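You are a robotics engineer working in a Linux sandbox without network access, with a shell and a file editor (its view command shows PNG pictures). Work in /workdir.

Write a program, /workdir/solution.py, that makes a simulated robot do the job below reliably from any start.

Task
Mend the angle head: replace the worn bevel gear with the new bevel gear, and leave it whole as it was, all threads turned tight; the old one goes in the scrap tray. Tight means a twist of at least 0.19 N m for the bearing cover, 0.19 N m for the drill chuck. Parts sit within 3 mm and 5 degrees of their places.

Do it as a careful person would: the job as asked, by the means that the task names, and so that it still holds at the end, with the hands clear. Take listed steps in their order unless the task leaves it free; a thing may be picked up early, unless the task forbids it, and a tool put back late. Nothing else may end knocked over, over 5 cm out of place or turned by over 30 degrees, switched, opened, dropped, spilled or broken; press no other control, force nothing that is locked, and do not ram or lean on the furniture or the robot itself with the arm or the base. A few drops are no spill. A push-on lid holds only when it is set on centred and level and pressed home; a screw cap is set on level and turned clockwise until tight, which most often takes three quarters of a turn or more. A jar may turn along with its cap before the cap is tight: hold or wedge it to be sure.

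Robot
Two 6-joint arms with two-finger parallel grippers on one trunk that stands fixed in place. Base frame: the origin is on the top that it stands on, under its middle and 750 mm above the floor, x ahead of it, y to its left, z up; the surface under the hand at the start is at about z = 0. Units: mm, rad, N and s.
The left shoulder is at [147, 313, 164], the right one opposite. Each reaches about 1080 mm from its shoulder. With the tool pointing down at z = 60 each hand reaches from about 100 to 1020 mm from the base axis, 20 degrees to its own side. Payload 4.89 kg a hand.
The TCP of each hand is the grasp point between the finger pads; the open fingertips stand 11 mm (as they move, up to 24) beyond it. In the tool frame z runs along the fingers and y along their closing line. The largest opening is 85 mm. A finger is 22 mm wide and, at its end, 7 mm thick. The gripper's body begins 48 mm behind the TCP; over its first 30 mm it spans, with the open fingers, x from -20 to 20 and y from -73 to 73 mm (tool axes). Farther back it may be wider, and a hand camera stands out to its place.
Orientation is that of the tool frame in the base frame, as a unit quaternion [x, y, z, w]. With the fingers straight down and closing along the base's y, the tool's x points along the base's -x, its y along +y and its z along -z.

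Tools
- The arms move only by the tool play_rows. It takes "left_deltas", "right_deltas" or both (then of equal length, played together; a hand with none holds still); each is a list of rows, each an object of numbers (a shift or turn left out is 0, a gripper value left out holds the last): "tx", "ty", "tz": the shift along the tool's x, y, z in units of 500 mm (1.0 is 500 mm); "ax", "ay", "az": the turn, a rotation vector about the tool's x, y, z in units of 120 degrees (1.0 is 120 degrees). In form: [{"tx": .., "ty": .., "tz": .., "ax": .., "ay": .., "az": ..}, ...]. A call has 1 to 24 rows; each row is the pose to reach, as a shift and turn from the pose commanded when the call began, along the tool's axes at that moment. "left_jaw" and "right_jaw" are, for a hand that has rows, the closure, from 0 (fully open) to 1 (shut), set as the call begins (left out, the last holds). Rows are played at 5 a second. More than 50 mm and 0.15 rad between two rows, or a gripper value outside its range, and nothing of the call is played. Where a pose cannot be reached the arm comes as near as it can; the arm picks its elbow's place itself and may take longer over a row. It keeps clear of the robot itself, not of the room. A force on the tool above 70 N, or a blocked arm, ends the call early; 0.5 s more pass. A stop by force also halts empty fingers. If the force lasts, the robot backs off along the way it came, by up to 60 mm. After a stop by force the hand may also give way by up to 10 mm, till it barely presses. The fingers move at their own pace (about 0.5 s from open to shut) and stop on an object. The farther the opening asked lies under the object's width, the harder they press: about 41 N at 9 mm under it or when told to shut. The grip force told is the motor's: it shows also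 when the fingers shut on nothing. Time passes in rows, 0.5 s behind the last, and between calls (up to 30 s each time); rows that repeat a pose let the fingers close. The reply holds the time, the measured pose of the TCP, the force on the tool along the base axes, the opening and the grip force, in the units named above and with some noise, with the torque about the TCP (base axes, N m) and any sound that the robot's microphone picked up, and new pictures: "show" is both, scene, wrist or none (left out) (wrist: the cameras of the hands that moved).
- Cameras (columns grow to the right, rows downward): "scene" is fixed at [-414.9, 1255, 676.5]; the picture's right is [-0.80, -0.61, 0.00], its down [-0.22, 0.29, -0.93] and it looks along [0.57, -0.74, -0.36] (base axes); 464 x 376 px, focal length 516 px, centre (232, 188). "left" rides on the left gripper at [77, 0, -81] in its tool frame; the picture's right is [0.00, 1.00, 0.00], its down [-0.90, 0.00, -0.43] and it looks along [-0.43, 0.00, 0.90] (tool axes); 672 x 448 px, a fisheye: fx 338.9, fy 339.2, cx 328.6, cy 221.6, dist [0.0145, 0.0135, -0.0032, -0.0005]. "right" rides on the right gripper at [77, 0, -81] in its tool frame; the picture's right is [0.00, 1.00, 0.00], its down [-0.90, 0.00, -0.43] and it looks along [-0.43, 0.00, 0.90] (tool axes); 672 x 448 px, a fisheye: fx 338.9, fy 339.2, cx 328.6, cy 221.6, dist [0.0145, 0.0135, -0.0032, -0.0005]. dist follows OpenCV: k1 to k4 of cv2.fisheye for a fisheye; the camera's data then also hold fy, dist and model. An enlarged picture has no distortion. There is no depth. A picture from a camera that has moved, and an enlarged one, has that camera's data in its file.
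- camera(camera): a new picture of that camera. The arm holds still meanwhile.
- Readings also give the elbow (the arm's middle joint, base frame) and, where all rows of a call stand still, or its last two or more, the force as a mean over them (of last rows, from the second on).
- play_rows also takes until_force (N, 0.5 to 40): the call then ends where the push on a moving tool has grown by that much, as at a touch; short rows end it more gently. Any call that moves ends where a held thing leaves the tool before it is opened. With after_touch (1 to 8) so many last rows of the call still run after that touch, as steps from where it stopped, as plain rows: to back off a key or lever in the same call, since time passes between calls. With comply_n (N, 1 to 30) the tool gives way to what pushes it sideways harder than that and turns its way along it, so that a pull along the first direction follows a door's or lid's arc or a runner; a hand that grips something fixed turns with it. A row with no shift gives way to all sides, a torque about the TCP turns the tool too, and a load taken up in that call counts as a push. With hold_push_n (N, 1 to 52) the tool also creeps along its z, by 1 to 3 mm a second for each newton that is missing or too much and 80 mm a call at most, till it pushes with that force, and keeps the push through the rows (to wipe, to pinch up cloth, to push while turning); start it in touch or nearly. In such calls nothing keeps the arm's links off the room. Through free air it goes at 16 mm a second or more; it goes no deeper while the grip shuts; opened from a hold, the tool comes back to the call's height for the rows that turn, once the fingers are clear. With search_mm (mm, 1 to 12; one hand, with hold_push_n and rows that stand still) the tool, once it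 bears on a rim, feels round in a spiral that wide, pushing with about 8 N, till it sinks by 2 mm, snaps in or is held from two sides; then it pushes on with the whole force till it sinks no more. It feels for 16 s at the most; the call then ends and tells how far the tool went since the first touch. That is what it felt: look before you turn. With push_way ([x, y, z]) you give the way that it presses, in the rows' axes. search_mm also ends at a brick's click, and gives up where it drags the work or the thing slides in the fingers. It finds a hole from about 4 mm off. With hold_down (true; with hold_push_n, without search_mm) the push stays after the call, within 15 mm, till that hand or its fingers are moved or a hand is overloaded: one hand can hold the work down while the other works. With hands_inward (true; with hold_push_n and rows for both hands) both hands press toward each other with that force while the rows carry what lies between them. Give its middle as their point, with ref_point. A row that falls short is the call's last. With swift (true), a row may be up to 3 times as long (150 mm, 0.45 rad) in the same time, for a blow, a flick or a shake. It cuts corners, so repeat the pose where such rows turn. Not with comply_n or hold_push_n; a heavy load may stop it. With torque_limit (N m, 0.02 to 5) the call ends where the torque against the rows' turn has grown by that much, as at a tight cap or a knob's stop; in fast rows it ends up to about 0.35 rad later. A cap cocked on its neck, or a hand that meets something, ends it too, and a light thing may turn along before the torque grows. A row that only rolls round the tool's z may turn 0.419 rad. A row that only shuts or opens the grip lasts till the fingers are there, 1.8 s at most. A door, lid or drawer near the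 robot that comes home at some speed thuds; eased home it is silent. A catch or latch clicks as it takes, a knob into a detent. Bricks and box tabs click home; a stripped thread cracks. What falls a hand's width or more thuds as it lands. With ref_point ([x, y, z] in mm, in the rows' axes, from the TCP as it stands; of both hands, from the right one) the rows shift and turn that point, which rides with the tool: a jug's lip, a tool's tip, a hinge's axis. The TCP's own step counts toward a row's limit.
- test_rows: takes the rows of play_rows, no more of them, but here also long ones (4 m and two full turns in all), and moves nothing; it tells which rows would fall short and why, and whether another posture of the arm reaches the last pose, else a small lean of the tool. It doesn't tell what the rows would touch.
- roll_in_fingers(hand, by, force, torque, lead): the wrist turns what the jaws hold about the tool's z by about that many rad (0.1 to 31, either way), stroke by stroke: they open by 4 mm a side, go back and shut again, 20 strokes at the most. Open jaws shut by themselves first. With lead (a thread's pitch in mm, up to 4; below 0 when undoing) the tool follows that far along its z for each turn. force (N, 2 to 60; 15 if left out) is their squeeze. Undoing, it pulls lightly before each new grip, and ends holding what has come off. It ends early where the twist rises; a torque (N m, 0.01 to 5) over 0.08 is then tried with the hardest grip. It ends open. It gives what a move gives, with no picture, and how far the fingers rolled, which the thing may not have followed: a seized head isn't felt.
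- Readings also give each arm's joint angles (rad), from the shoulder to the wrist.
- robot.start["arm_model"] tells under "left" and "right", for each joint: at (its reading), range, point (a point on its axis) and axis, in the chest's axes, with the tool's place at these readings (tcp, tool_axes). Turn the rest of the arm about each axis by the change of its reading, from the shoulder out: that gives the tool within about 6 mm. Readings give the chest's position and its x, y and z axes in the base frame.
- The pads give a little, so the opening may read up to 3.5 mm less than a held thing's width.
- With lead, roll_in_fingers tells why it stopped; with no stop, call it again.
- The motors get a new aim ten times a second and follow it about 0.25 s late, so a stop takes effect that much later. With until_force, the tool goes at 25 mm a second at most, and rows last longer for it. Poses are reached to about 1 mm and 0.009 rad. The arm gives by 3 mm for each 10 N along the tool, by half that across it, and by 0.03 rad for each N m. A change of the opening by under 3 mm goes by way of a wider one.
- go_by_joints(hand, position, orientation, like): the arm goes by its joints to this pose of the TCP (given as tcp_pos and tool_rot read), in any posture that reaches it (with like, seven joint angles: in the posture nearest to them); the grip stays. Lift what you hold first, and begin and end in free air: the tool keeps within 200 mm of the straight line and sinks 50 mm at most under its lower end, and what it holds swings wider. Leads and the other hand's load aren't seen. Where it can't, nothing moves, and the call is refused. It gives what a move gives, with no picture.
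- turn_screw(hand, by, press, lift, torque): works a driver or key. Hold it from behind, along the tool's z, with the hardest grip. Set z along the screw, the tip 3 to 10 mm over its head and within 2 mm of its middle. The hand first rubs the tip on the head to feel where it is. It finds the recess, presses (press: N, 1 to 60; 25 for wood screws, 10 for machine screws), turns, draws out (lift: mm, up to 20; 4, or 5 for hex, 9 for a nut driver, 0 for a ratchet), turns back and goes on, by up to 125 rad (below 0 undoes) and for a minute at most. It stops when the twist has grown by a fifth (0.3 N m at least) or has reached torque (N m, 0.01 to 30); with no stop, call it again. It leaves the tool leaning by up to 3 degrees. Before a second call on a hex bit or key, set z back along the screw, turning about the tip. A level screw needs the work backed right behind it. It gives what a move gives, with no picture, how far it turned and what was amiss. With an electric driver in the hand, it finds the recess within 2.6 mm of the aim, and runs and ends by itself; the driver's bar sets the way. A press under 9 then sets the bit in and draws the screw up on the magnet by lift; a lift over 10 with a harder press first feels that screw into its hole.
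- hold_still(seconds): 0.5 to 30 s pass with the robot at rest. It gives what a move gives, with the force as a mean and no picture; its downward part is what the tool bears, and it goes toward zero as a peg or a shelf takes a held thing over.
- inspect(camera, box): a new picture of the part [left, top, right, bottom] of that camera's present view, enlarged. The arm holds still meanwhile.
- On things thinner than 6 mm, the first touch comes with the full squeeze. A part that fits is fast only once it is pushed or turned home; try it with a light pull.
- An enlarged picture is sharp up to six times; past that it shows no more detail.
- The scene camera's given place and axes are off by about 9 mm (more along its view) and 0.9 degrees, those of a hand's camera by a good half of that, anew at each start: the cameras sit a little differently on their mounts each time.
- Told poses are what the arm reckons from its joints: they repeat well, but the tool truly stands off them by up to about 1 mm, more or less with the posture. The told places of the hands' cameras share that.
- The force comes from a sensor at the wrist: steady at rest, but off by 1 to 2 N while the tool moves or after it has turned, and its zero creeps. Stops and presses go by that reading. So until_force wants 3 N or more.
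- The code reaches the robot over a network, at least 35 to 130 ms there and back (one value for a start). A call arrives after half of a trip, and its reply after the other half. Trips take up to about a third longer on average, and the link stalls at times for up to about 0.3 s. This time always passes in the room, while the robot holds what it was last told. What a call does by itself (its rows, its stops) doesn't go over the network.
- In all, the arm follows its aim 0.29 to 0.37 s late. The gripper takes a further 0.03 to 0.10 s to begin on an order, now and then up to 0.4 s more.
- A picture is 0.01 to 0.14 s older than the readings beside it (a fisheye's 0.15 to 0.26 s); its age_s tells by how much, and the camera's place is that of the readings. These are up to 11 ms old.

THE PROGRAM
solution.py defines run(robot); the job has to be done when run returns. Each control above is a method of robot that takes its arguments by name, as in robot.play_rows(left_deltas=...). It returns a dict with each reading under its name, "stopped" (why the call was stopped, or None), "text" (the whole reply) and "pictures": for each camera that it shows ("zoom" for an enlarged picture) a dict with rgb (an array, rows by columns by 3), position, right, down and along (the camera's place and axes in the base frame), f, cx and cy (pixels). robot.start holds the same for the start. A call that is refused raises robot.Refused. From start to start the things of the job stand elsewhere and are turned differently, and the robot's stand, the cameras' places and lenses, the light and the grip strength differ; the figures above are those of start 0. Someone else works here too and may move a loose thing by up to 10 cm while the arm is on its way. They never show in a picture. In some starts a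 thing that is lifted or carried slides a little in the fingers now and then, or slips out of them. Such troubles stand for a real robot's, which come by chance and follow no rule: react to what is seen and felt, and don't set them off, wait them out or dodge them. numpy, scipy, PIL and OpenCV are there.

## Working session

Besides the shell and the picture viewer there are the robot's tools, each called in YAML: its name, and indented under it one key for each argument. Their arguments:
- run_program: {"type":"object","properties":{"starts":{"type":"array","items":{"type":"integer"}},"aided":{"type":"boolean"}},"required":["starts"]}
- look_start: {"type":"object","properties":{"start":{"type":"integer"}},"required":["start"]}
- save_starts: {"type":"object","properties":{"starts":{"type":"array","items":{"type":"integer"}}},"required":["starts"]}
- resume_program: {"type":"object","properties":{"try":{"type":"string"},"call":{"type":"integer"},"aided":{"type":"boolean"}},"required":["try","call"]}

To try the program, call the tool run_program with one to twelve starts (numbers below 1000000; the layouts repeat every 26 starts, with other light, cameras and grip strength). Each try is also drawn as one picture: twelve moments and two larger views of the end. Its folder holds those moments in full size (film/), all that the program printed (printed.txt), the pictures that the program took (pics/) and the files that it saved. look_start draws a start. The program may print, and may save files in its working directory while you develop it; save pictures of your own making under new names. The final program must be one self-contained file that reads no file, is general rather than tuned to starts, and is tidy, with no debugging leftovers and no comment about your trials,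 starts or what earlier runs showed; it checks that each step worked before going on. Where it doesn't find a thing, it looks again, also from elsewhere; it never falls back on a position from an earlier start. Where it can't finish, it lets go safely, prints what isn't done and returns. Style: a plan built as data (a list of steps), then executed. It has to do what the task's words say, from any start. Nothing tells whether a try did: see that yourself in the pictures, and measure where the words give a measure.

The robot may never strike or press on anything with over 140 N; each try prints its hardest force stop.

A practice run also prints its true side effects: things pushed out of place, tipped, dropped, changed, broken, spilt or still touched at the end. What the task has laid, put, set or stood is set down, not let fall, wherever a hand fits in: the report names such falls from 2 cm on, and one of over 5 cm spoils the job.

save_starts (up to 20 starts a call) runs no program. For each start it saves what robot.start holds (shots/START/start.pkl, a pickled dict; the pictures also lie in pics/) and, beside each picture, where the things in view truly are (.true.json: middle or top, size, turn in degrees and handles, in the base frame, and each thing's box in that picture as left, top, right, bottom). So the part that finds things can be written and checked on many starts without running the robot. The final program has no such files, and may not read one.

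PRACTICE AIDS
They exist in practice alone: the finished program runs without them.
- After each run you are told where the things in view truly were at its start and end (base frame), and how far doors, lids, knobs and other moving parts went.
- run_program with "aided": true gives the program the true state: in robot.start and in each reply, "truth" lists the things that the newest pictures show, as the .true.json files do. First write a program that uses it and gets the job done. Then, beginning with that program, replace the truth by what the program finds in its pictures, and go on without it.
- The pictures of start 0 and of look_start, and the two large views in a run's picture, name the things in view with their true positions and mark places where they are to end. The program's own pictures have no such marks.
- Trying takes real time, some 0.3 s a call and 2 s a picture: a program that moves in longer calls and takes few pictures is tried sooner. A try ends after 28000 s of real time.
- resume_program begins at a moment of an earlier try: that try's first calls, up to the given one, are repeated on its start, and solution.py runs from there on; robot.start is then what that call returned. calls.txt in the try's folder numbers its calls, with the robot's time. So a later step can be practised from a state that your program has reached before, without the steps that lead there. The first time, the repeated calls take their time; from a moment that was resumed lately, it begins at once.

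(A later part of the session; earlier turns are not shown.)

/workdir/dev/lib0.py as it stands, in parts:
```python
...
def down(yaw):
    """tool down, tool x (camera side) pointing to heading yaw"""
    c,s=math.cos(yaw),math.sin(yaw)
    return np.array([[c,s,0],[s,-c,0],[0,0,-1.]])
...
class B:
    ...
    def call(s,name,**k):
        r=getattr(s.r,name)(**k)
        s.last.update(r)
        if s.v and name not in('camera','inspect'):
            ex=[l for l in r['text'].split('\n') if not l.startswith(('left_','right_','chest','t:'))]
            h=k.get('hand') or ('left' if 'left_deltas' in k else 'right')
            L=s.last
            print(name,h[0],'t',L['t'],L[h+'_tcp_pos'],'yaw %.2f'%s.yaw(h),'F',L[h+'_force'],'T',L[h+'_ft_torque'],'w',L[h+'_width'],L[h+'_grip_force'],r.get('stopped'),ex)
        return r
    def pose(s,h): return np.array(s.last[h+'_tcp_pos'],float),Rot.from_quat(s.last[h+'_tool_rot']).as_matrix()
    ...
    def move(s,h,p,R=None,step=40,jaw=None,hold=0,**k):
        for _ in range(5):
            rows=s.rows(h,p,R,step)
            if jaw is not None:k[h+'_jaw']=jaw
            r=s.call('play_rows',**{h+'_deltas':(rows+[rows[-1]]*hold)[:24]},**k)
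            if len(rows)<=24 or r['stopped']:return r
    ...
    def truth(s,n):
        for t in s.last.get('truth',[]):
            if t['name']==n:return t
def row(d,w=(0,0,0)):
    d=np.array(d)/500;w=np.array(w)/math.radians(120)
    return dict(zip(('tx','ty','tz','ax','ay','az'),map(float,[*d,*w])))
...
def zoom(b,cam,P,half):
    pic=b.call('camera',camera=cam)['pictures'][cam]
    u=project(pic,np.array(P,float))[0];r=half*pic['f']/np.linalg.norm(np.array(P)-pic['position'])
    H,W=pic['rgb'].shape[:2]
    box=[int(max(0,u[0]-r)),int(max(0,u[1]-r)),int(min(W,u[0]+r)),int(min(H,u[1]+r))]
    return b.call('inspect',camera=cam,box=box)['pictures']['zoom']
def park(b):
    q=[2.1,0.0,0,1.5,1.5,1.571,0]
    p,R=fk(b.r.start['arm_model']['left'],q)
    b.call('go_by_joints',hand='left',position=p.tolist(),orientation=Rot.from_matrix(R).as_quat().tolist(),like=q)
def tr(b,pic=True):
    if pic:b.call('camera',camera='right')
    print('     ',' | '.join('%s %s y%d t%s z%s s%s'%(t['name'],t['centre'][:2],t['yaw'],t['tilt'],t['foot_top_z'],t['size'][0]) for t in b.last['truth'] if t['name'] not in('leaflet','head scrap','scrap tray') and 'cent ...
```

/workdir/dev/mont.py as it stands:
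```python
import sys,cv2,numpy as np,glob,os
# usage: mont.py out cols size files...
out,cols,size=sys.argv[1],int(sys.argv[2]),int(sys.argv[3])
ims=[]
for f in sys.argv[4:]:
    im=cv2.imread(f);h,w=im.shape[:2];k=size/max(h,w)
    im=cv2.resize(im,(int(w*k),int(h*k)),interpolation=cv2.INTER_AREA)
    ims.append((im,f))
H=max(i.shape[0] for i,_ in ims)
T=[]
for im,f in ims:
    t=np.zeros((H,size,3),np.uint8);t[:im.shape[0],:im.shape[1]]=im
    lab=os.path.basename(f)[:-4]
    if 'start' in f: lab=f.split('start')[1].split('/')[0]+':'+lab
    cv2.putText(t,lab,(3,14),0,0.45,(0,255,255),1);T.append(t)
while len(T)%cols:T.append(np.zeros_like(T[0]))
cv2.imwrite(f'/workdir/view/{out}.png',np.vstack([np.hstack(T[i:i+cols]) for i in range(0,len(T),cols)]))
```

resume_program:
  try: "runs/007_start1"
  call: 27
  aided: true

```text
start 1: the program ran to its end; ended at 674 s after 41 calls; force stops 0; side effects: none; picture: runs/008_start1/film.png
truly, at the start (base frame, mm): new bevel gear middle [235.0, 197.0, 12.0], turned -127.0 degrees; bearing cover middle [222.0, 360.0, 66.0], turned -90.0 degrees; drill chuck middle [222.0, 360.0, 116.0], turned -90.0 degrees; head scrap top [222.0, -30.0, 4.0], turned -92.0 degrees; leaflet middle [469.0, 468.0, 133.0], turned -74.0 degrees; scrap tray middle [222.0, -30.0, 14.0], turned -92.0 degrees
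truly, at the end (base frame, mm): new bevel gear middle [235.0, 197.0, 12.0], turned -127.0 degrees; bearing cover middle [222.0, 360.0, 70.0], turned -143.0 degrees; drill chuck middle [331.0, 98.0, 28.0], turned -162.0 degrees; head scrap top [222.0, -30.0, 4.0], turned -92.0 degrees; leaflet middle [469.0, 468.0, 133.0], turned -74.0 degrees; scrap tray middle [222.0, -30.0, 14.0], turned -92.0 degrees
60.0] y-81 t0 z[69.0, 81.0] s30.0 | bearing cover [222.0, 360.0] y-143 t0 z[50.0, 91.0] s56.0 | drill chuck [331.0, 98.0] y-162 t0 z[0.0, 55.0] s37.0
roll_in_fingers r t 659.0 [221.6, 360.2, 97.9] yaw -0.97 F [1.8, 3.3, -1.8] T [-0.43, 0.32, 0.05] w 60.4 0.0 the twist at the wrist rose to the torque asked for ['fingers rolled: -0.14', 'strokes: 2', 'stopped: the twist at the wrist rose to the torque asked for']
      new bevel gear [235.0, 197.0] y-127 t0 z[0.0, 23.0] s41.0 | ball bearing [222.0, 360.0] y-81 t0 z[69.0, 81.0] s30.0 | bearing cover [222.0, 360.0] y-143 t0 z[50.0, 91.0] s56.0 | drill chuck [331.0, 98.0] y-162 t0 z[0.0, 55.0] s37.0
play_rows r t 661.4 [221.8, 360.1, 173.5] yaw -0.97 F [2.3, 4.1, -2.6] T [-0.58, 0.4, 0.06] w 60.4 0.0 None ["right joints allow a turn about the tool's z of: [4.014, -2.094]"]
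      new bevel gear [235.0, 197.0] y-127 t0 z[0.0, 23.0] s41.0 | ball bearing [222.0, 360.0] y-81 t0 z[69.0, 81.0] s30.0 | bearing cover [222.0, 360.0] y-143 t0 z[50.0, 91.0] s56.0 | drill chuck [331.0, 98.0] y-162 t0 z[0.0, 55.0] s37.0
play_rows r t 663.7 [129.0, 130.1, 171.9] yaw -0.97 F [1.6, 3.5, -2.0] T [-0.47, 0.3, 0.07] w 60.4 0.1 None ["right joints allow a turn about the tool's z of: [4.014, -2.094]"]
play_rows r t 664.7 [130.3, 129.6, 133.5] yaw -0.97 F [2.0, 3.6, -1.9] T [-0.49, 0.34, 0.08] w 60.4 0.0 None ["right joints allow a turn about the tool's z of: [4.014, -2.094]"]
play_rows r t 667.1 [130.4, 130.6, 118.9] yaw -0.97 F [-0.1, -0.8, 0.6] T [0.12, -0.03, -0.02] w 60.4 0.2 None ["right joints allow a turn about the tool's z of: [4.014, -2.094]"]
play_rows r t 668.3 [130.4, 130.6, 118.8] yaw -0.97 F [-0.1, -0.7, 0.6] T [0.11, -0.04, 0.0] w 85.2 0.1 None ["right joints allow a turn about the tool's z of: [4.014, -2.094]"]
play_rows r t 669.2 [130.2, 129.1, 149.7] yaw -0.97 F [-0.1, 0.6, -0.8] T [-0.09, -0.01, -0.01] w 85.2 0.0 None ["right joints allow a turn about the tool's z of: [4.014, -2.094]"]
play_rows r t 671.4 [222.5, 359.5, 150.1] yaw -1.58 F [-0.7, -1.3, 0.3] T [0.18, -0.14, -0.04] w 85.2 0.0 None ["right joints allow a turn about the tool's z of: [3.316, -2.618]"]
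play_rows r t 673.7 [222.4, 310.9, 90.4] yaw -1.57 F [0.3, -0.6, 1.3] T [-0.01, 0.03, -0.01] w 85.2 0.0 None ["right joints allow a turn about the tool's z of: [3.316, -2.618]"]
      new bevel gear [235.0, 197.0] y-127 t0 z[0.0, 23.0] s41.0 | bearing cover [222.0, 360.0] y-143 t0 z[50.0, 91.0] s56.0 | drill chuck [331.0, 98.0] y-162 t0 z[0.0, 55.0] s37.0
```

```bash
cd /workdir; sed -i "s/if not l.startswith(('left_','right_','chest','t:'))/if not l.startswith(('left_','right_','chest','t:','right joints allow','stopped'))/" dev/lib0.py; sed 's/\["right joints.*//; s/new bevel gear[^|]*|//; s/, .stopped.*//' runs/008_start1/printed.txt | cut -c1-220 | head -44
```

```text
roll_in_fingers r t 199.7 [221.3, 360.2, 134.5] yaw -1.59 F [1.1, 3.8, -1.5] T [-0.51, 0.22, 0.06] w 55.2 0.0 None ['fingers rolled: -6.283', 'strokes: 4']
       bearing cover [222.0, 360.0] y-90 t0 z[45.0, 86.0] s56.0 | drill chuck [222.0, 360.0] y-92 t0 z[93.0, 148.0] s37.0
roll_in_fingers r t 259.4 [221.5, 361.8, 140.5] yaw -1.16 F [1.1, 4.0, -2.0] T [-0.55, 0.24, 0.05] w 54.8 0.1 None ['fingers rolled: -6.283', 'strokes: 7']
       bearing cover [222.0, 360.0] y-90 t0 z[45.0, 86.0] s56.0 | drill chuck [222.0, 360.0] y-118 t0 z[93.0, 148.0] s37.0
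roll_in_fingers r t 332.1 [220.5, 361.5, 146.3] yaw 2.37 F [-1.9, -0.9, 1.6] T [0.12, -0.27, -0.04] w 54.8 0.0 None ['fingers rolled: -6.283', 'strokes: 8']
       bearing cover [222.0, 360.0] y-90 t0 z[45.0, 86.0] s56.0 | drill chuck [222.0, 360.0] y-146 t0 z[93.0, 148.0] s37.0
roll_in_fingers r t 369.8 [220.8, 362.5, 150.3] yaw -0.65 F [1.6, 3.7, -2.4] T [-0.49, 0.31, 0.07] w 54.8 0.1 None ['fingers rolled: -6.283', 'strokes: 5']
       bearing cover [222.0, 360.0] y-90 t0 z[45.0, 86.0] s56.0 | drill chuck [222.0, 360.0] y-163 t0 z[93.0, 148.0] s37.0
roll_in_fingers r t 390.3 [221.8, 361.0, 167.2] yaw -2.75 F [-0.6, 1.7, -0.5] T [-0.14, -0.05, 0.02] w 10.0 42.7 the grip shut on nothing ['fingers rolled: -1.047', 'strokes: 1'
       bearing cover [222.0, 360.0] y-90 t0 z[45.0, 86.0] s56.0 | drill chuck [222.0, 360.0] y-159 t0 z[93.0, 148.0] s37.0
play_rows r t 392.0 [221.9, 359.9, 207.1] yaw -2.75 F [-0.5, 0.8, -2.1] T [-0.09, -0.03, 0.02] w 10.0 43.1 None 
       bearing cover [222.0, 360.0] y-90 t0 z[45.0, 86.0] s56.0 | drill chuck [222.0, 359.0] y-159 t0 z[132.0, 187.0] s37.0
play_rows r t 394.6 [329.8, 99.6, 206.7] yaw -2.75 F [-0.7, 1.5, -2.6] T [-0.23, -0.07, 0.0] w 10.0 42.9 None 
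play_rows r t 396.1 [330.3, 100.0, 85.3] yaw -2.75 F [-0.6, 0.9, -1.9] T [-0.11, -0.05, 0.02] w 10.0 42.8 None 
play_rows r t 398.5 [330.2, 100.2, 75.6] yaw -2.75 F [0.3, 0.2, -2.1] T [-0.05, 0.04, -0.01] w 10.0 42.9 stopped in row 8 (right hand): the force on the tool changed by as much as was asked; the commanded pose now lies o
play_rows r t 399.8 [330.3, 100.3, 75.8] yaw -2.75 F [0.0, 0.5, -0.3] T [-0.06, -0.01, -0.01] w 68.0 0.1 None 
play_rows r t 401.0 [329.7, 99.6, 150.0] yaw -2.75 F [-0.8, 0.1, -0.7] T [-0.03, -0.15, -0.02] w 68.0 0.1 None 
play_rows r t 403.6 [221.6, 360.8, 148.7] yaw -1.57 F [1.4, 3.2, -1.7] T [-0.45, 0.23, 0.05] w 68.0 0.1 None 
play_rows r t 405.7 [221.9, 360.3, 88.6] yaw -1.57 F [0.9, 2.4, -1.1] T [-0.33, 0.19, 0.05] w 68.0 0.0 None 
play_rows r t 406.6 [222.1, 360.1, 87.7] yaw -1.57 F [0.9, 2.8, -1.3] T [-0.39, 0.18, 0.05] w 68.0 0.0 None 
roll_in_fingers r t 445.5 [221.7, 359.9, 89.9] yaw -1.58 F [1.7, 2.4, -1.0] T [-0.34, 0.29, 0.04] w 60.4 0.1 None ['fingers rolled: -6.283', 'strokes: 4']
       ball bearing [222.0, 360.0] y-90 t0 z[69.0, 81.0] s30.0 | bearing cover [222.0, 360.0] y-91 t0 z[47.0, 88.0] s56.0 | drill chuck [331.0, 98.0] y-162 t0 z[0.0, 55.0] s37.0
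roll_in_fingers r t 483.7 [221.5, 360.1, 92.6] yaw -1.60 F [1.0, 2.7, -1.7] T [-0.37, 0.18, 0.03] w 60.4 0.0 None ['fingers rolled: -6.283', 'strokes: 4']
       ball bearing [222.0, 360.0] y-90 t0 z[69.0, 81.0] s30.0 | bearing cover [222.0, 360.0] y-92 t0 z[48.0, 89.0] s56.0 | drill chuck [331.0, 98.0] y-162 t0 z[0.0, 55.0] s37.0
roll_in_fingers r t 522.1 [221.5, 360.2, 95.0] yaw -1.60 F [1.6, 2.5, -2.0] T [-0.35, 0.3, 0.04] w 60.4 0.1 None ['fingers rolled: -6.283', 'strokes: 4']
       ball bearing [222.0, 360.0] y-90 t0 z[69.0, 81.0] s30.0 | bearing cover [222.0, 360.0] y-92 t0 z[50.0, 91.0] s56.0 | drill chuck [331.0, 98.0] y-162 t0 z[0.0, 55.0] s37.0
roll_in_fingers r t 561.5 [221.4, 360.5, 96.7] yaw -1.61 F [1.1, 2.8, -1.9] T [-0.4, 0.17, 0.03] w 60.0 0.1 None ['fingers rolled: -6.283', 'strokes: 4']
       ball bearing [222.0, 360.0] y-81 t0 z[69.0, 81.0] s30.0 | bearing cover [222.0, 360.0] y-140 t0 z[50.0, 91.0] s56.0 | drill chuck [331.0, 98.0] y-162 t0 z[0.0, 55.0] s37.0
roll_in_fingers r t 576.2 [221.4, 360.3, 96.9] yaw -1.02 F [1.9, 3.3, -1.6] T [-0.47, 0.33, 0.05] w 60.0 0.0 the twist at the wrist rose to the torque asked for ['fingers rolled: -0.367', 'strokes: 2'
       ball bearing [222.0, 360.0] y-81 t0 z[69.0, 81.0] s30.0 | bearing cover [222.0, 360.0] y-141 t0 z[50.0, 91.0] s56.0 | drill chuck [331.0, 98.0] y-162 t0 z[0.0, 55.0] s37.0
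roll_in_fingers r t 590.1 [221.5, 360.3, 97.4] yaw -0.58 F [1.4, 3.7, -2.5] T [-0.53, 0.27, 0.04] w 59.2 0.1 the twist at the wrist rose to the torque asked for ['fingers rolled: -0.14', 'strokes: 2'
       ball bearing [222.0, 360.0] y-81 t0 z[69.0, 81.0] s30.0 | bearing cover [222.0, 360.0] y-144 t0 z[50.0, 91.0] s56.0 | drill chuck [331.0, 98.0] y-162 t0 z[0.0, 55.0] s37.0
roll_in_fingers r t 606.9 [221.6, 360.3, 97.3] yaw 0.57 F [1.6, 3.5, -2.3] T [-0.48, 0.3, 0.07] w 60.4 0.2 the twist at the wrist rose to the torque asked for ['fingers rolled: -0.855', 'strokes: 2'
       ball bearing [222.0, 360.0] y-81 t0 z[69.0, 81.0] s30.0 | bearing cover [222.0, 360.0] y-144 t0 z[50.0, 91.0] s56.0 | drill chuck [331.0, 98.0] y-162 t0 z[0.0, 55.0] s37.0
roll_in_fingers r t 630.2 [221.6, 360.3, 97.4] yaw -2.11 F [0.9, 1.6, -0.2] T [-0.21, 0.13, 0.02] w 60.4 0.1 the twist at the wrist rose to the torque asked for ['fingers rolled: -0.227', 'strokes: 2'
       ball bearing [222.0, 360.0] y-81 t0 z[69.0, 81.0] s30.0 | bearing cover [222.0, 360.0] y-144 t0 z[50.0, 91.0] s56.0 | drill chuck [331.0, 98.0] y-162 t0 z[0.0, 55.0] s37.0
roll_in_fingers r t 645.2 [221.6, 360.2, 97.4] yaw -1.39 F [1.3, 3.3, -1.9] T [-0.45, 0.24, 0.03] w 60.0 0.0 the twist at the wrist rose to the torque asked for ['fingers rolled: -0.489', 'strokes: 2'
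       ball bearing [222.0, 360.0] y-81 t0 z[69.0, 81.0] s30.0 | bearing cover [222.0, 360.0] y-143 t0 z[50.0, 91.0] s56.0 | drill chuck [331.0, 98.0] y-162 t0 z[0.0, 55.0] s37.0
roll_in_fingers r t 659.0 [221.6, 360.2, 97.9] yaw -0.97 F [1.8, 3.3, -1.8] T [-0.43, 0.32, 0.05] w 60.4 0.0 the twist at the wrist rose to the torque asked for ['fingers rolled: -0.14', 'strokes: 2'
       ball bearing [222.0, 360.0] y-81 t0 z[69.0, 81.0] s30.0 | bearing cover [222.0, 360.0] y-143 t0 z[50.0, 91.0] s56.0 | drill chuck [331.0, 98.0] y-162 t0 z[0.0, 55.0] s37.0
play_rows r t 661.4 [221.8, 360.1, 173.5] yaw -0.97 F [2.3, 4.1, -2.6] T [-0.58, 0.4, 0.06] w 60.4 0.0 None 
       ball bearing [222.0, 360.0] y-81 t0 z[69.0, 81.0] s30.0 | bearing cover [222.0, 360.0] y-143 t0 z[50.0, 91.0] s56.0 | drill chuck [331.0, 98.0] y-162 t0 z[0.0, 55.0] s37.0
play_rows r t 663.7 [129.0, 130.1, 171.9] yaw -0.97 F [1.6, 3.5, -2.0] T [-0.47, 0.3, 0.07] w 60.4 0.1 None 
play_rows r t 664.7 [130.3, 129.6, 133.5] yaw -0.97 F [2.0, 3.6, -1.9] T [-0.49, 0.34, 0.08] w 60.4 0.0 None 
```

```bash
cd /workdir; cat > dev/e4.py <<'E'
import time
def run(robot):
    b=B(robot);print('wall',time.time()%10000)
    c=np.array(b.truth('drill chuck')['centre']);x,y=c[:2]
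    def T(h,p,R):
        p0,R0=b.pose(h)
        w=Rot.from_matrix(R0.T@R).as_rotvec()
        t=robot.test_rows(**{h+'_deltas':[row(R0.T@(np.array(p)-p0),w)]})['text']
        return t[t.find('(')+1:] if '(' in t else t
    if y>500:
      for z in (140,80):
        for yaw in (0.5,1.2,2.0,-0.6,-1.5,3.1):
            print(z,yaw,T('left',[x,y,z],down(yaw)))
    print('wall',time.time()%10000)
    park(b);h='right'
    if y<500:
        b.move(h,[x,y-120,200],down(-1.9))
        b.move(h,[x,y-80,140],down(-1.57))
        b.move(h,[x,y,140],down(-1.57),step=10)
        for z in (140,144,148,152,140):
            b.move(h,[x,y,z],down(-1.57),step=10);print(b.last['right_joint angles'],b.last['right_tool_rot'])
        for dz in (15,60):
          for s in (1,-1):
            print(robot.test_rows(right_deltas=[row([0,0,dz],[0,0,0.17*s*i]) for i in range(24)])['text'])
    print('wall',time.time()%10000)
E
cat dev/lib0.py dev/e4.py > solution.py
```

```text
(no output)
```

run_program:
  starts: [14,2,47]
  aided: true

```text
start 14: the program ran to its end; ended at 6 s after 13 calls; force stops 0; side effects: none; picture: runs/009_start14/film.png
truly, at the start (base frame, mm): new bevel gear middle [203.0, 316.0, 12.0], turned -1.0 degrees; bearing cover middle [222.0, 510.0, 66.0], turned -90.0 degrees; drill chuck middle [222.0, 510.0, 116.0], turned -90.0 degrees; head scrap top [286.0, 216.0, 4.0], turned 8.0 degrees; scrap tray middle [286.0, 216.0, 14.0], turned 8.0 degrees; leaflet middle [470.0, 629.0, 133.0], turned -94.0 degrees
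truly, at the end (base frame, mm): new bevel gear middle [203.0, 316.0, 12.0], turned -1.0 degrees; bearing cover middle [222.0, 510.0, 66.0], turned -90.0 degrees; drill chuck middle [222.0, 510.0, 116.0], turned -90.0 degrees; head scrap top [286.0, 216.0, 4.0], turned 8.0 degrees; scrap tray middle [286.0, 216.0, 14.0], turned 8.0 degrees
0 1.2 row 1: joint 6 at its end (1 is at the shoulder); short by 37.0 mm and 0.175 rad; no clear posture reaches the last pose from here; it does with the tool turned by [0.087, 0.244, 0.0] rad about the base axes)
140 2.0 row 1: the arm would meet the robot's body; short by 10.0 mm and 0.035 rad; no clear posture reaches the last pose from here; it does with the tool turned by [-0.105, 0.244, 0.0] rad about the base axes)
140 -0.6 row 1: the arm would meet the robot's body; short by 25.0 mm and 0.157 rad; no clear posture reaches the last pose from here; it does with the tool turned by [-0.209, 0.14, 0.0] rad about the base axes)
140 -1.5 row 1: the arm would meet the robot's body; short by 12.0 mm and 0.052 rad; no clear posture reaches the last pose from here; it does with the tool turned by [-0.262, -0.017, 0.0] rad about the base axes)
140 3.1 row 1: the arm would meet the robot's body; short by 33.0 mm and 0.0 rad; no clear posture reaches the last pose from here; it does with the tool turned by [-0.175, 0.192, 0.0] rad about the base axes)
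80 0.5 row 1: joint 6 at its end (1 is at the shoulder); short by 146.0 mm and 0.838 rad; no clear posture reaches the last pose from here; it does with the tool turned by [-0.244, 0.07, 0.0] rad about the base axes)
80 1.2 row 1: joint 6 at its end (1 is at the shoulder); short by 40.0 mm and 0.175 rad; no clear posture reaches the last pose from here; it does with the tool turned by [0.087, 0.244, 0.0] rad about the base axes)
80 2.0 row 1: the arm would meet the robot's body; short by 12.0 mm and 0.035 rad; no clear posture reaches the last pose from here; it does with the tool turned by [-0.105, 0.244, 0.0] rad about the base axes)
80 -0.6 row 1: the arm would meet the robot's body; short by 32.0 mm and 0.175 rad; no clear posture reaches the last pose from here; it does with the tool turned by [-0.052, 0.262, 0.0] rad about the base axes)
80 -1.5 row 1: the arm would meet the robot's body; short by 50.0 mm and 0.192 rad; no clear posture reaches the last pose from here; it does with the tool turned by [-0.192, 0.175, 0.0] rad about the base axes)
80 3.1 row 1: the arm would meet the robot's body; short by 43.0 mm and 0.0 rad; no clear posture reaches the last pose from here; it does with the tool turned by [-0.175, 0.192, 0.0] rad about the base axes)
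wall 157.59435057640076
go_by_joints l t 5.9 [-303.3, 63.6, 374.7] yaw 1.04 F [5.5, 1.9, -0.1] T [-0.52, 0.63, 0.12] w 85.1 0.0 None []
wall 162.83846521377563

start 2: the program ran to its end; ended at 15 s after 13 calls; force stops 0; side effects: none; picture: runs/009_start2/film.png
truly, at the start (base frame, mm): new bevel gear middle [264.0, 291.0, 12.0], turned 176.0 degrees; bearing cover middle [222.0, 460.0, 66.0], turned -90.0 degrees; drill chuck middle [222.0, 460.0, 116.0], turned -90.0 degrees; head scrap top [144.0, 135.0, 4.0], turned -98.0 degrees; leaflet middle [536.0, 453.0, 133.0], turned -84.0 degrees
truly, at the end (base frame, mm): new bevel gear middle [264.0, 291.0, 12.0], turned 176.0 degrees; bearing cover middle [222.0, 460.0, 66.0], turned -90.0 degrees; drill chuck middle [222.0, 460.0, 116.0], turned -90.0 degrees; leaflet middle [536.0, 453.0, 133.0], turned -84.0 degrees; scrap tray middle [144.0, 135.0, 14.0], turned -98.0 degrees
wall 154.97303652763367
wall 154.97313356399536
go_by_joints l t 4.0 [-303.4, 63.3, 374.5] yaw 1.04 F [0.8, -0.5, -3.0] T [-0.02, 0.14, -0.12] w 85.3 0.1 None []
play_rows r t 6.9 [221.0, 339.9, 200.5] yaw -1.90 F [-1.0, -2.1, 1.9] T [0.23, -0.15, -0.07] w 85.3 0.1 None []
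play_rows r t 8.1 [222.3, 380.5, 139.9] yaw -1.57 F [-1.4, -3.1, 2.8] T [0.35, -0.2, -0.09] w 85.3 0.1 None []
play_rows r t 10.4 [222.0, 459.5, 140.0] yaw -1.57 F [-1.6, -2.7, 1.8] T [0.29, -0.21, -0.09] w 85.3 0.1 None []
play_rows r t 11.2 [221.9, 459.8, 139.7] yaw -1.57 F [-1.4, -3.2, 2.3] T [0.36, -0.21, -0.09] w 85.3 0.2 None []
[1.237, 1.223, 0.0, 0.159, 1.381, 1.567, -0.333] [0.707, -0.707, -0.001, 0.001]
play_rows r t 12.3 [222.2, 460.0, 144.0] yaw -1.57 F [-1.1, -2.9, 2.7] T [0.32, -0.14, -0.09] w 85.3 0.2 None []
[1.239, 1.267, 0.0, 0.056, 1.321, 1.573, -0.332] [-0.707, 0.707, -0.002, -0.001]
play_rows r t 13.1 [222.2, 460.3, 148.5] yaw -1.57 F [-1.4, -2.6, 1.8] T [0.28, -0.21, -0.08] w 85.3 0.0 None []
[1.237, 1.271, 0.0, 0.04, 1.311, 1.567, -0.333] [-0.707, 0.707, 0.002, -0.001]
play_rows r t 14.0 [221.4, 459.7, 150.9] yaw -1.57 F [-1.0, -2.9, 2.2] T [0.33, -0.15, -0.09] w 85.3 0.1 None []
[1.237, 1.253, 0.0, 0.068, 1.325, 1.567, -0.333] [-0.707, 0.707, 0.002, 0.001]
play_rows r t 15.0 [222.4, 460.6, 141.1] yaw -1.57 F [-1.4, -3.4, 2.4] T [0.4, -0.19, -0.07] w 85.3 0.0 None []
[1.239, 1.283, 0.0, 0.033, 1.311, 1.574, -0.332] [-0.707, 0.707, -0.002, -0.001]
right hand would fall short: row 22, 23, 24 (row 22: joint 6 at its end (1 is at the shoulder); short by 1.0 mm and 0.175 rad; another posture of the arm reaches the last pose)
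right hand would fall short: row 18, 19, 20, 21, 22, 23, 24 (row 18: joint 6 at its end (1 is at the shoulder); short by 1.0 mm and 0.157 rad; another posture of the arm reaches the last pose)
right hand would fall short: row 8, 9, 10, 11, 12, 13, 14, 15, 16, 17, 18, 19, 20, 21, 22, 23, 24 (row 8: the arm would meet the other arm; short by 0.0 mm and 0.07 rad; another posture of the arm reaches the last pose)
right hand would fall short: row 18, 19, 20, 21, 22, 23, 24 (row 18: joint 6 at its end (1 is at the shoulder); short by 1.0 mm and 0.157 rad; another posture of the arm reaches the last pose)
wall 173.80534768104553

start 47: the program ran to its end; ended at 16 s after 13 calls; force stops 0; side effects: none; picture: runs/009_start47/film.png
truly, at the start (base frame, mm): new bevel gear middle [213.0, 152.0, 12.0], turned 26.0 degrees; bearing cover middle [222.0, 410.0, 66.0], turned -90.0 degrees; drill chuck middle [222.0, 410.0, 116.0], turned -90.0 degrees; head scrap top [112.0, 171.0, 4.0], turned 87.0 degrees; leaflet middle [512.0, 412.0, 133.0], turned -109.0 degrees
truly, at the end (base frame, mm): new bevel gear middle [213.0, 152.0, 12.0], turned 26.0 degrees; bearing cover middle [222.0, 410.0, 66.0], turned -90.0 degrees; drill chuck middle [222.0, 410.0, 116.0], turned -90.0 degrees; head scrap top [112.0, 171.0, 4.0], turned 87.0 degrees; leaflet middle [512.0, 412.0, 133.0], turned -109.0 degrees; scrap tray middle [112.0, 171.0, 14.0], turned 87.0 degrees
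wall 155.94615960121155
wall 155.94622540473938
go_by_joints l t 4.8 [-304.1, 64.0, 374.7] yaw 1.04 F [-5.7, 7.9, 6.2] T [-1.16, -0.84, -0.04] w 85.2 0.0 None []
play_rows r t 7.3 [221.5, 290.1, 200.0] yaw -1.90 F [-4.5, 0.9, 0.1] T [-0.16, -0.58, -0.01] w 85.2 0.0 None []
play_rows r t 8.5 [222.5, 330.0, 140.6] yaw -1.57 F [-4.7, 0.7, -0.3] T [-0.13, -0.61, -0.01] w 85.2 0.2 None []
play_rows r t 11.0 [221.6, 410.5, 139.5] yaw -1.57 F [-5.3, 0.3, -0.1] T [-0.11, -0.69, -0.01] w 85.2 0.1 None []
play_rows r t 11.9 [222.6, 409.7, 140.5] yaw -1.57 F [-5.2, 1.0, -0.1] T [-0.21, -0.67, -0.01] w 85.2 0.1 None []
[1.218, 0.944, 0.0, 0.703, 1.648, 1.574, -0.347] [-0.706, 0.708, -0.001, 0.0]
play_rows r t 12.8 [221.3, 410.4, 143.2] yaw -1.57 F [-4.5, 0.6, -0.5] T [-0.13, -0.57, -0.02] w 85.2 0.2 None []
[1.22, 0.939, 0.0, 0.709, 1.653, 1.569, -0.347] [-0.706, 0.708, 0.002, 0.002]
play_rows r t 13.7 [222.5, 409.8, 148.6] yaw -1.57 F [-4.7, 0.8, -0.3] T [-0.18, -0.61, -0.03] w 85.2 0.1 None []
[1.218, 0.944, 0.0, 0.686, 1.627, 1.574, -0.356] [0.709, -0.705, 0.002, 0.001]
play_rows r t 14.6 [222.4, 409.9, 151.9] yaw -1.57 F [-4.6, 0.6, -0.5] T [-0.13, -0.58, -0.04] w 85.2 0.0 None []
[1.218, 0.935, 0.0, 0.693, 1.634, 1.569, -0.349] [-0.706, 0.708, 0.002, 0.002]
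play_rows r t 15.6 [221.5, 409.8, 139.5] yaw -1.57 F [-5.0, 1.2, -0.5] T [-0.23, -0.63, 0.0] w 85.2 0.2 None []
[1.218, 0.948, 0.0, 0.698, 1.639, 1.566, -0.358] [0.709, -0.705, -0.001, 0.004]
right hand would fall short: row 22, 23, 24 (row 22: joint 6 at its end (1 is at the shoulder); short by 2.0 mm and 0.157 rad; another posture of the arm reaches the last pose)
right hand would fall short: row 18, 19, 20, 21, 22, 23, 24 (row 18: joint 6 at its end (1 is at the shoulder); short by 1.0 mm and 0.192 rad; another posture of the arm reaches the last pose)
right hand would fall short: row 9, 10, 11, 12, 13, 14, 15, 16, 17, 18, 19, 20, 21, 22, 23, 24 (row 9: the arm would meet the other arm; short by 0.0 mm and 0.07 rad; another posture of the arm reaches the last pose)
right hand would fall short: row 18, 19, 20, 21, 22, 23, 24 (row 18: joint 6 at its end (1 is at the shoulder); short by 1.0 mm and 0.192 rad; another posture of the arm reaches the last pose)
wall 173.6416437625885
```

```bash
cd /workdir; ls runs; cat runs/*9_start14/printed.txt | cut -c1-250; grep wall runs/009*/printed.txt
```

```text
002_start1
004_start2
006_start14
006_start2
007_start1
008_start1
009_start14
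009_start2
009_start47
wall 154.42420935630798
140 0.5 row 1: joint 6 at its end (1 is at the shoulder); short by 135.0 mm and 0.838 rad; no clear posture reaches the last pose from here; it does with the tool turned by [0.227, 0.122, 0.0] rad about the base axes)
140 1.2 row 1: joint 6 at its end (1 is at the shoulder); short by 37.0 mm and 0.175 rad; no clear posture reaches the last pose from here; it does with the tool turned by [0.087, 0.244, 0.0] rad about the base axes)
140 2.0 row 1: the arm would meet the robot's body; short by 10.0 mm and 0.035 rad; no clear posture reaches the last pose from here; it does with the tool turned by [-0.105, 0.244, 0.0] rad about the base axes)
140 -0.6 row 1: the arm would meet the robot's body; short by 25.0 mm and 0.157 rad; no clear posture reaches the last pose from here; it does with the tool turned by [-0.209, 0.14, 0.0] rad about the base axes)
140 -1.5 row 1: the arm would meet the robot's body; short by 12.0 mm and 0.052 rad; no clear posture reaches the last pose from here; it does with the tool turned by [-0.262, -0.017, 0.0] rad about the base axes)
140 3.1 row 1: the arm would meet the robot's body; short by 33.0 mm and 0.0 rad; no clear posture reaches the last pose from here; it does with the tool turned by [-0.175, 0.192, 0.0] rad about the base axes)
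80 0.5 row 1: joint 6 at its end (1 is at the shoulder); short by 146.0 mm and 0.838 rad; no clear posture reaches the last pose from here; it does with the tool turned by [-0.244, 0.07, 0.0] rad about the base axes)
80 1.2 row 1: joint 6 at its end (1 is at the shoulder); short by 40.0 mm and 0.175 rad; no clear posture reaches the last pose from here; it does with the tool turned by [0.087, 0.244, 0.0] rad about the base axes)
80 2.0 row 1: the arm would meet the robot's body; short by 12.0 mm and 0.035 rad; no clear posture reaches the last pose from here; it does with the tool turned by [-0.105, 0.244, 0.0] rad about the base axes)
80 -0.6 row 1: the arm would meet the robot's body; short by 32.0 mm and 0.175 rad; no clear posture reaches the last pose from here; it does with the tool turned by [-0.052, 0.262, 0.0] rad about the base axes)
80 -1.5 row 1: the arm would meet the robot's body; short by 50.0 mm and 0.192 rad; no clear posture reaches the last pose from here; it does with the tool turned by [-0.192, 0.175, 0.0] rad about the base axes)
80 3.1 row 1: the arm would meet the robot's body; short by 43.0 mm and 0.0 rad; no clear posture reaches the last pose from here; it does with the tool turned by [-0.175, 0.192, 0.0] rad about the base axes)
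wall 157.59435057640076
go_by_joints l t 5.9 [-303.3, 63.6, 374.7] yaw 1.04 F [5.5, 1.9, -0.1] T [-0.52, 0.63, 0.12] w 85.1 0.0 None []
wall 162.83846521377563
runs/009_start14/printed.txt:wall 154.42420935630798
runs/009_start14/printed.txt:wall 157.59435057640076
runs/009_start14/printed.txt:wall 162.83846521377563
runs/009_start2/printed.txt:wall 154.97303652763367
runs/009_start2/printed.txt:wall 154.97313356399536
runs/009_start2/printed.txt:wall 173.80534768104553
runs/009_start47/printed.txt:wall 155.94615960121155
runs/009_start47/printed.txt:wall 155.94622540473938
runs/009_start47/printed.txt:wall 173.6416437625885
```

```bash
cd /workdir; grep -o "stopped in row 8.*" runs/008_start1/printed.txt | head -1;  python3 dev/mont.py a 3 560 $(ls runs/008_start1/pics/*zoom.png | tail -3)
```

```text
stopped in row 8 (right hand): the force on the tool changed by as much as was asked; the commanded pose now lies on the row's line, as far along as the tool got ["right joints allow a turn about the tool's z of: [2.443, -3.491]", "stopped in row 8 (right hand): the force on the tool changed by as much as was asked; the commanded pose now lies on the row's line, as far along as the tool got"]
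```

View /workdir/view/a.png

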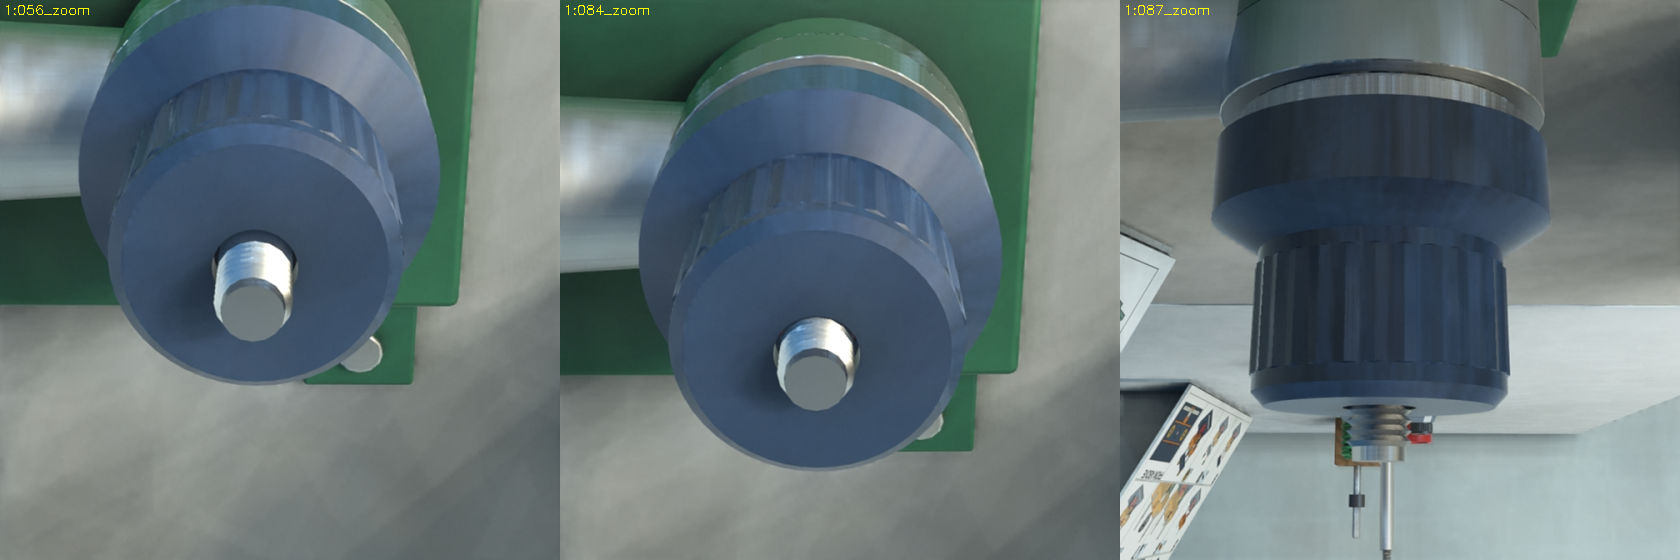

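```bash
cd /workdir; cat >> dev/lib0.py <<'E'
class A:
    """right arm with tracked commanded pose"""
    def __init__(s,b,h='right'):
        s.b=b;s.h=h;s.p,s.R=b.pose(h)
    def play(s,poses,width=None,**k):
        rows=[row(s.R.T@(p-s.p),w) for p,w in poses]
        if width is not None:k[s.h+'_jaw']=float(np.clip(1-width/85,0,1))
        r=s.b.call('play_rows',**{s.h+'_deltas':rows},**k)
        if r['stopped'] or 'hold_push_n' in k or 'comply_n' in k:
            s.p,s.R=s.b.pose(s.h)
        else:
            s.p=np.array(poses[-1][0],float);s.R=s.R@Rot.from_rotvec(poses[-1][1]).as_matrix()
        return r
    def go(s,p,R=None,step=40,hold=0,**k):
        p=np.array(p,float);w=np.zeros(3) if R is None else Rot.from_matrix(s.R.T@R).as_rotvec()
        n=max(1,math.ceil(np.linalg.norm(p-s.p)/step),math.ceil(np.linalg.norm(w)/0.14))
        P=[(s.p+(p-s.p)*i/n,w*i/n) for i in range(1,n+1)]
        return s.play(P+[P[-1]]*hold,**k)
    def roll(s,a,dz=0,pre=3,pull=0,post=0,rate=0.41,**k):
        n=math.ceil(abs(a)/rate);Z=np.array([0,0,1.])
        P=[(s.p,Z*0)]*pre+[(s.p+Z*dz*i/n,Z*a*i/n) for i in range(1,n+1)]
        P+=[(s.p+Z*(dz+pull),Z*a)]*post
        return s.play(P,**k)
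    def still(s,n=2,**k): return s.play([(s.p,np.zeros(3))]*n,**k)
E
cat > dev/e5.py <<'E'
def run(robot):
    b=B(robot);h='right'
    x,y=b.truth('drill chuck')['centre'][:2]
    park(b);a=A(b)
    Y0=-2.5;S=3.6
    R=down(Y0)
    def undo(z,pitch,dia,n):
        a.go([x,y,z],R,step=15)
        for i in range(n):
            a.roll(-S,pitch*S/6.283,pre=3,pull=2,post=4,width=dia-10 if i==0 else dia-6);tr(b,False)
            a.still(3,width=dia+10)
            a.roll(S,-2,pre=0)
        a.go(a.p,down(-math.pi/2))
        a.still(4,width=dia-10)
    a.go([x,y,190],R)
    undo(126,1.0,37,9)
    a.go(a.p+[0,0,20],step=2,until_force=10);tr(b)
    foot=b.truth('drill chuck')['foot_top_z'][0];dz=b.pose(h)[0][2]-foot
    a.go([330,100,a.p[2]]);a.go([330,100,dz+10]);a.go([330,100,dz-5],step=2,until_force=5)
    a.still(3,width=60);a.go([330,100,150]);a.go([x,y,150],R)
    undo(87,1.5,42,7)
    a.go(a.p+[0,0,60],step=4,until_force=10);tr(b)
    foot=b.truth('bearing cover')['foot_top_z'][0];dz=b.pose(h)[0][2]-foot
    if foot<100:return
    a.go([130,130,a.p[2]]);a.go([130,130,dz+10]);a.go([130,130,dz-5],step=2,until_force=5)
    a.still(3,width=85);a.go([130,130,150]);a.go([x,y,150]);zoom(b,h,[x,y,66],40)
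    Rt=Rot.from_rotvec([0.7,0,0]).as_matrix()@down(-math.pi/2)
    a.go([x,y-50,90],Rt)
    zoom(b,h,[x,y,66],42);tr(b)
E
cat dev/lib0.py dev/e5.py > solution.py
```

```text
(no output)
```

run_program:
  starts: [1]
  aided: true

```text
start 1: the program ran to its end; ended at 193 s after 78 calls; force stops 0; side effects: none; picture: runs/010_start1/film.png
truly, at the start (base frame, mm): new bevel gear middle [235.0, 197.0, 12.0], turned -127.0 degrees; bearing cover middle [222.0, 360.0, 66.0], turned -90.0 degrees; drill chuck middle [222.0, 360.0, 116.0], turned -90.0 degrees; head scrap top [222.0, -30.0, 4.0], turned -92.0 degrees; leaflet middle [469.0, 468.0, 133.0], turned -74.0 degrees; scrap tray middle [222.0, -30.0, 14.0], turned -92.0 degrees
truly, at the end (base frame, mm): new bevel gear middle [237.0, 190.0, 12.0], turned -128.0 degrees; ball bearing middle [222.0, 360.0, 75.0], turned -58.0 degrees; bearing cover middle [129.0, 129.0, 21.0], turned -90.0 degrees; drill chuck middle [212.0, 251.0, 19.0], turned -96.0 degrees; worn bevel gear middle [222.0, 360.0, 58.0], turned -90.0 degrees; head scrap top [222.0, -30.0, 4.0], turned -92.0 degrees; leaflet middle [469.0, 468.0, 133.0], turned -74.0 degrees; scrap tray middle [222.0, -30.0, 14.0], turned -92.0 degrees
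ws r t 160.5 [221.2, 361.5, 92.8] yaw -2.51 F [-0.7, -2.3, 0.4] T [0.29, -0.14, -0.03] w 52.4 0.1 None []
play_rows r t 164.7 [221.6, 360.7, 95.1] yaw 1.11 F [2.0, -2.5, -2.2] T [-0.03, 0.19, 0.01] w 40.4 20.7 None []
      new bevel gear [237.0, 190.0] y-128 t0 z[0.0, 23.0] s41.0 | bearing cover [222.0, 361.0] y-92 t1 z[51.0, 94.0] s56.0 | drill chuck [212.0, 251.0] y-96 t90 z[-8.0, 45.0] s37.0
play_rows r t 166.3 [221.4, 361.5, 95.0] yaw 1.10 F [0.6, 0.2, -0.9] T [-0.05, 0.1, 0.01] w 52.4 0.1 None []
play_rows r t 168.8 [221.4, 361.9, 93.4] yaw -2.50 F [-0.3, -2.6, 0.4] T [0.36, -0.1, -0.04] w 52.4 0.0 None []
play_rows r t 171.0 [221.1, 361.8, 93.1] yaw -1.57 F [0.1, -0.8, -0.2] T [0.09, 0.01, 0.0] w 52.4 0.0 None []
play_rows r t 172.8 [221.5, 361.9, 93.3] yaw -1.57 F [0.6, -1.0, -0.2] T [0.13, 0.03, 0.0] w 40.4 42.3 None []
play_rows r t 176.8 [221.0, 361.5, 153.0] yaw -1.57 F [0.2, 0.4, -1.5] T [-0.01, 0.01, -0.01] w 40.4 42.9 None []
      new bevel gear [237.0, 190.0] y-128 t0 z[0.0, 23.0] s41.0 | ball bearing [222.0, 360.0] y-58 t0 z[69.0, 81.0] s30.0 | bearing cover [221.0, 360.0] y-90 t0 z[109.0, 151.0] s56.0 | drill chuck [212.0, 251.0] y-96 t90 z[-8.0, 45.0] s37.0 | worn bevel gear [222.0, 360.0] y-90 t0 z[46.0, 69.0] s41.0
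play_rows r t 180.0 [128.8, 131.3, 154.0] yaw -1.57 F [0.2, 0.2, -1.5] T [-0.03, 0.03, 0.0] w 40.4 42.3 None []
play_rows r t 181.4 [129.1, 131.2, 55.1] yaw -1.57 F [0.3, 0.6, -0.3] T [-0.08, 0.04, 0.01] w 40.4 42.2 None []
play_rows r t 183.8 [129.0, 131.4, 43.9] yaw -1.57 F [-0.5, -0.4, 0.5] T [0.07, -0.08, 0.01] w 40.4 42.6 stopped in row 8 (right hand): the force on the tool changed by as much as was asked; the commanded pose now lies on the row's line, as far along as the tool got []
play_rows r t 185.6 [129.0, 131.4, 43.8] yaw -1.57 F [-0.1, -0.8, -0.3] T [0.12, -0.01, -0.01] w 85.2 0.0 None []
play_rows r t 187.8 [129.6, 130.5, 149.7] yaw -1.57 F [-0.1, -0.2, 0.0] T [0.02, -0.01, -0.02] w 85.2 0.0 None []
play_rows r t 190.0 [222.0, 360.5, 148.5] yaw -1.57 F [0.0, -0.9, -0.4] T [0.12, -0.02, 0.0] w 85.2 0.1 None []
play_rows r t 192.1 [221.6, 310.6, 89.5] yaw -1.57 F [1.2, -1.1, 1.1] T [0.09, 0.14, 0.11] w 85.2 0.0 None []
      new bevel gear [237.0, 190.0] y-128 t0 z[0.0, 23.0] s41.0 | ball bearing [222.0, 360.0] y-58 t0 z[69.0, 81.0] s30.0 | bearing cover [129.0, 129.0] y-90 t0 z[0.0, 41.0] s56.0 | drill chuck [212.0, 251.0] y-96 t90 z[-8.0, 45.0] s37.0 | worn bevel gear [222.0, 360.0] y-90 t0 z[46.0, 69.0] s41.0
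```

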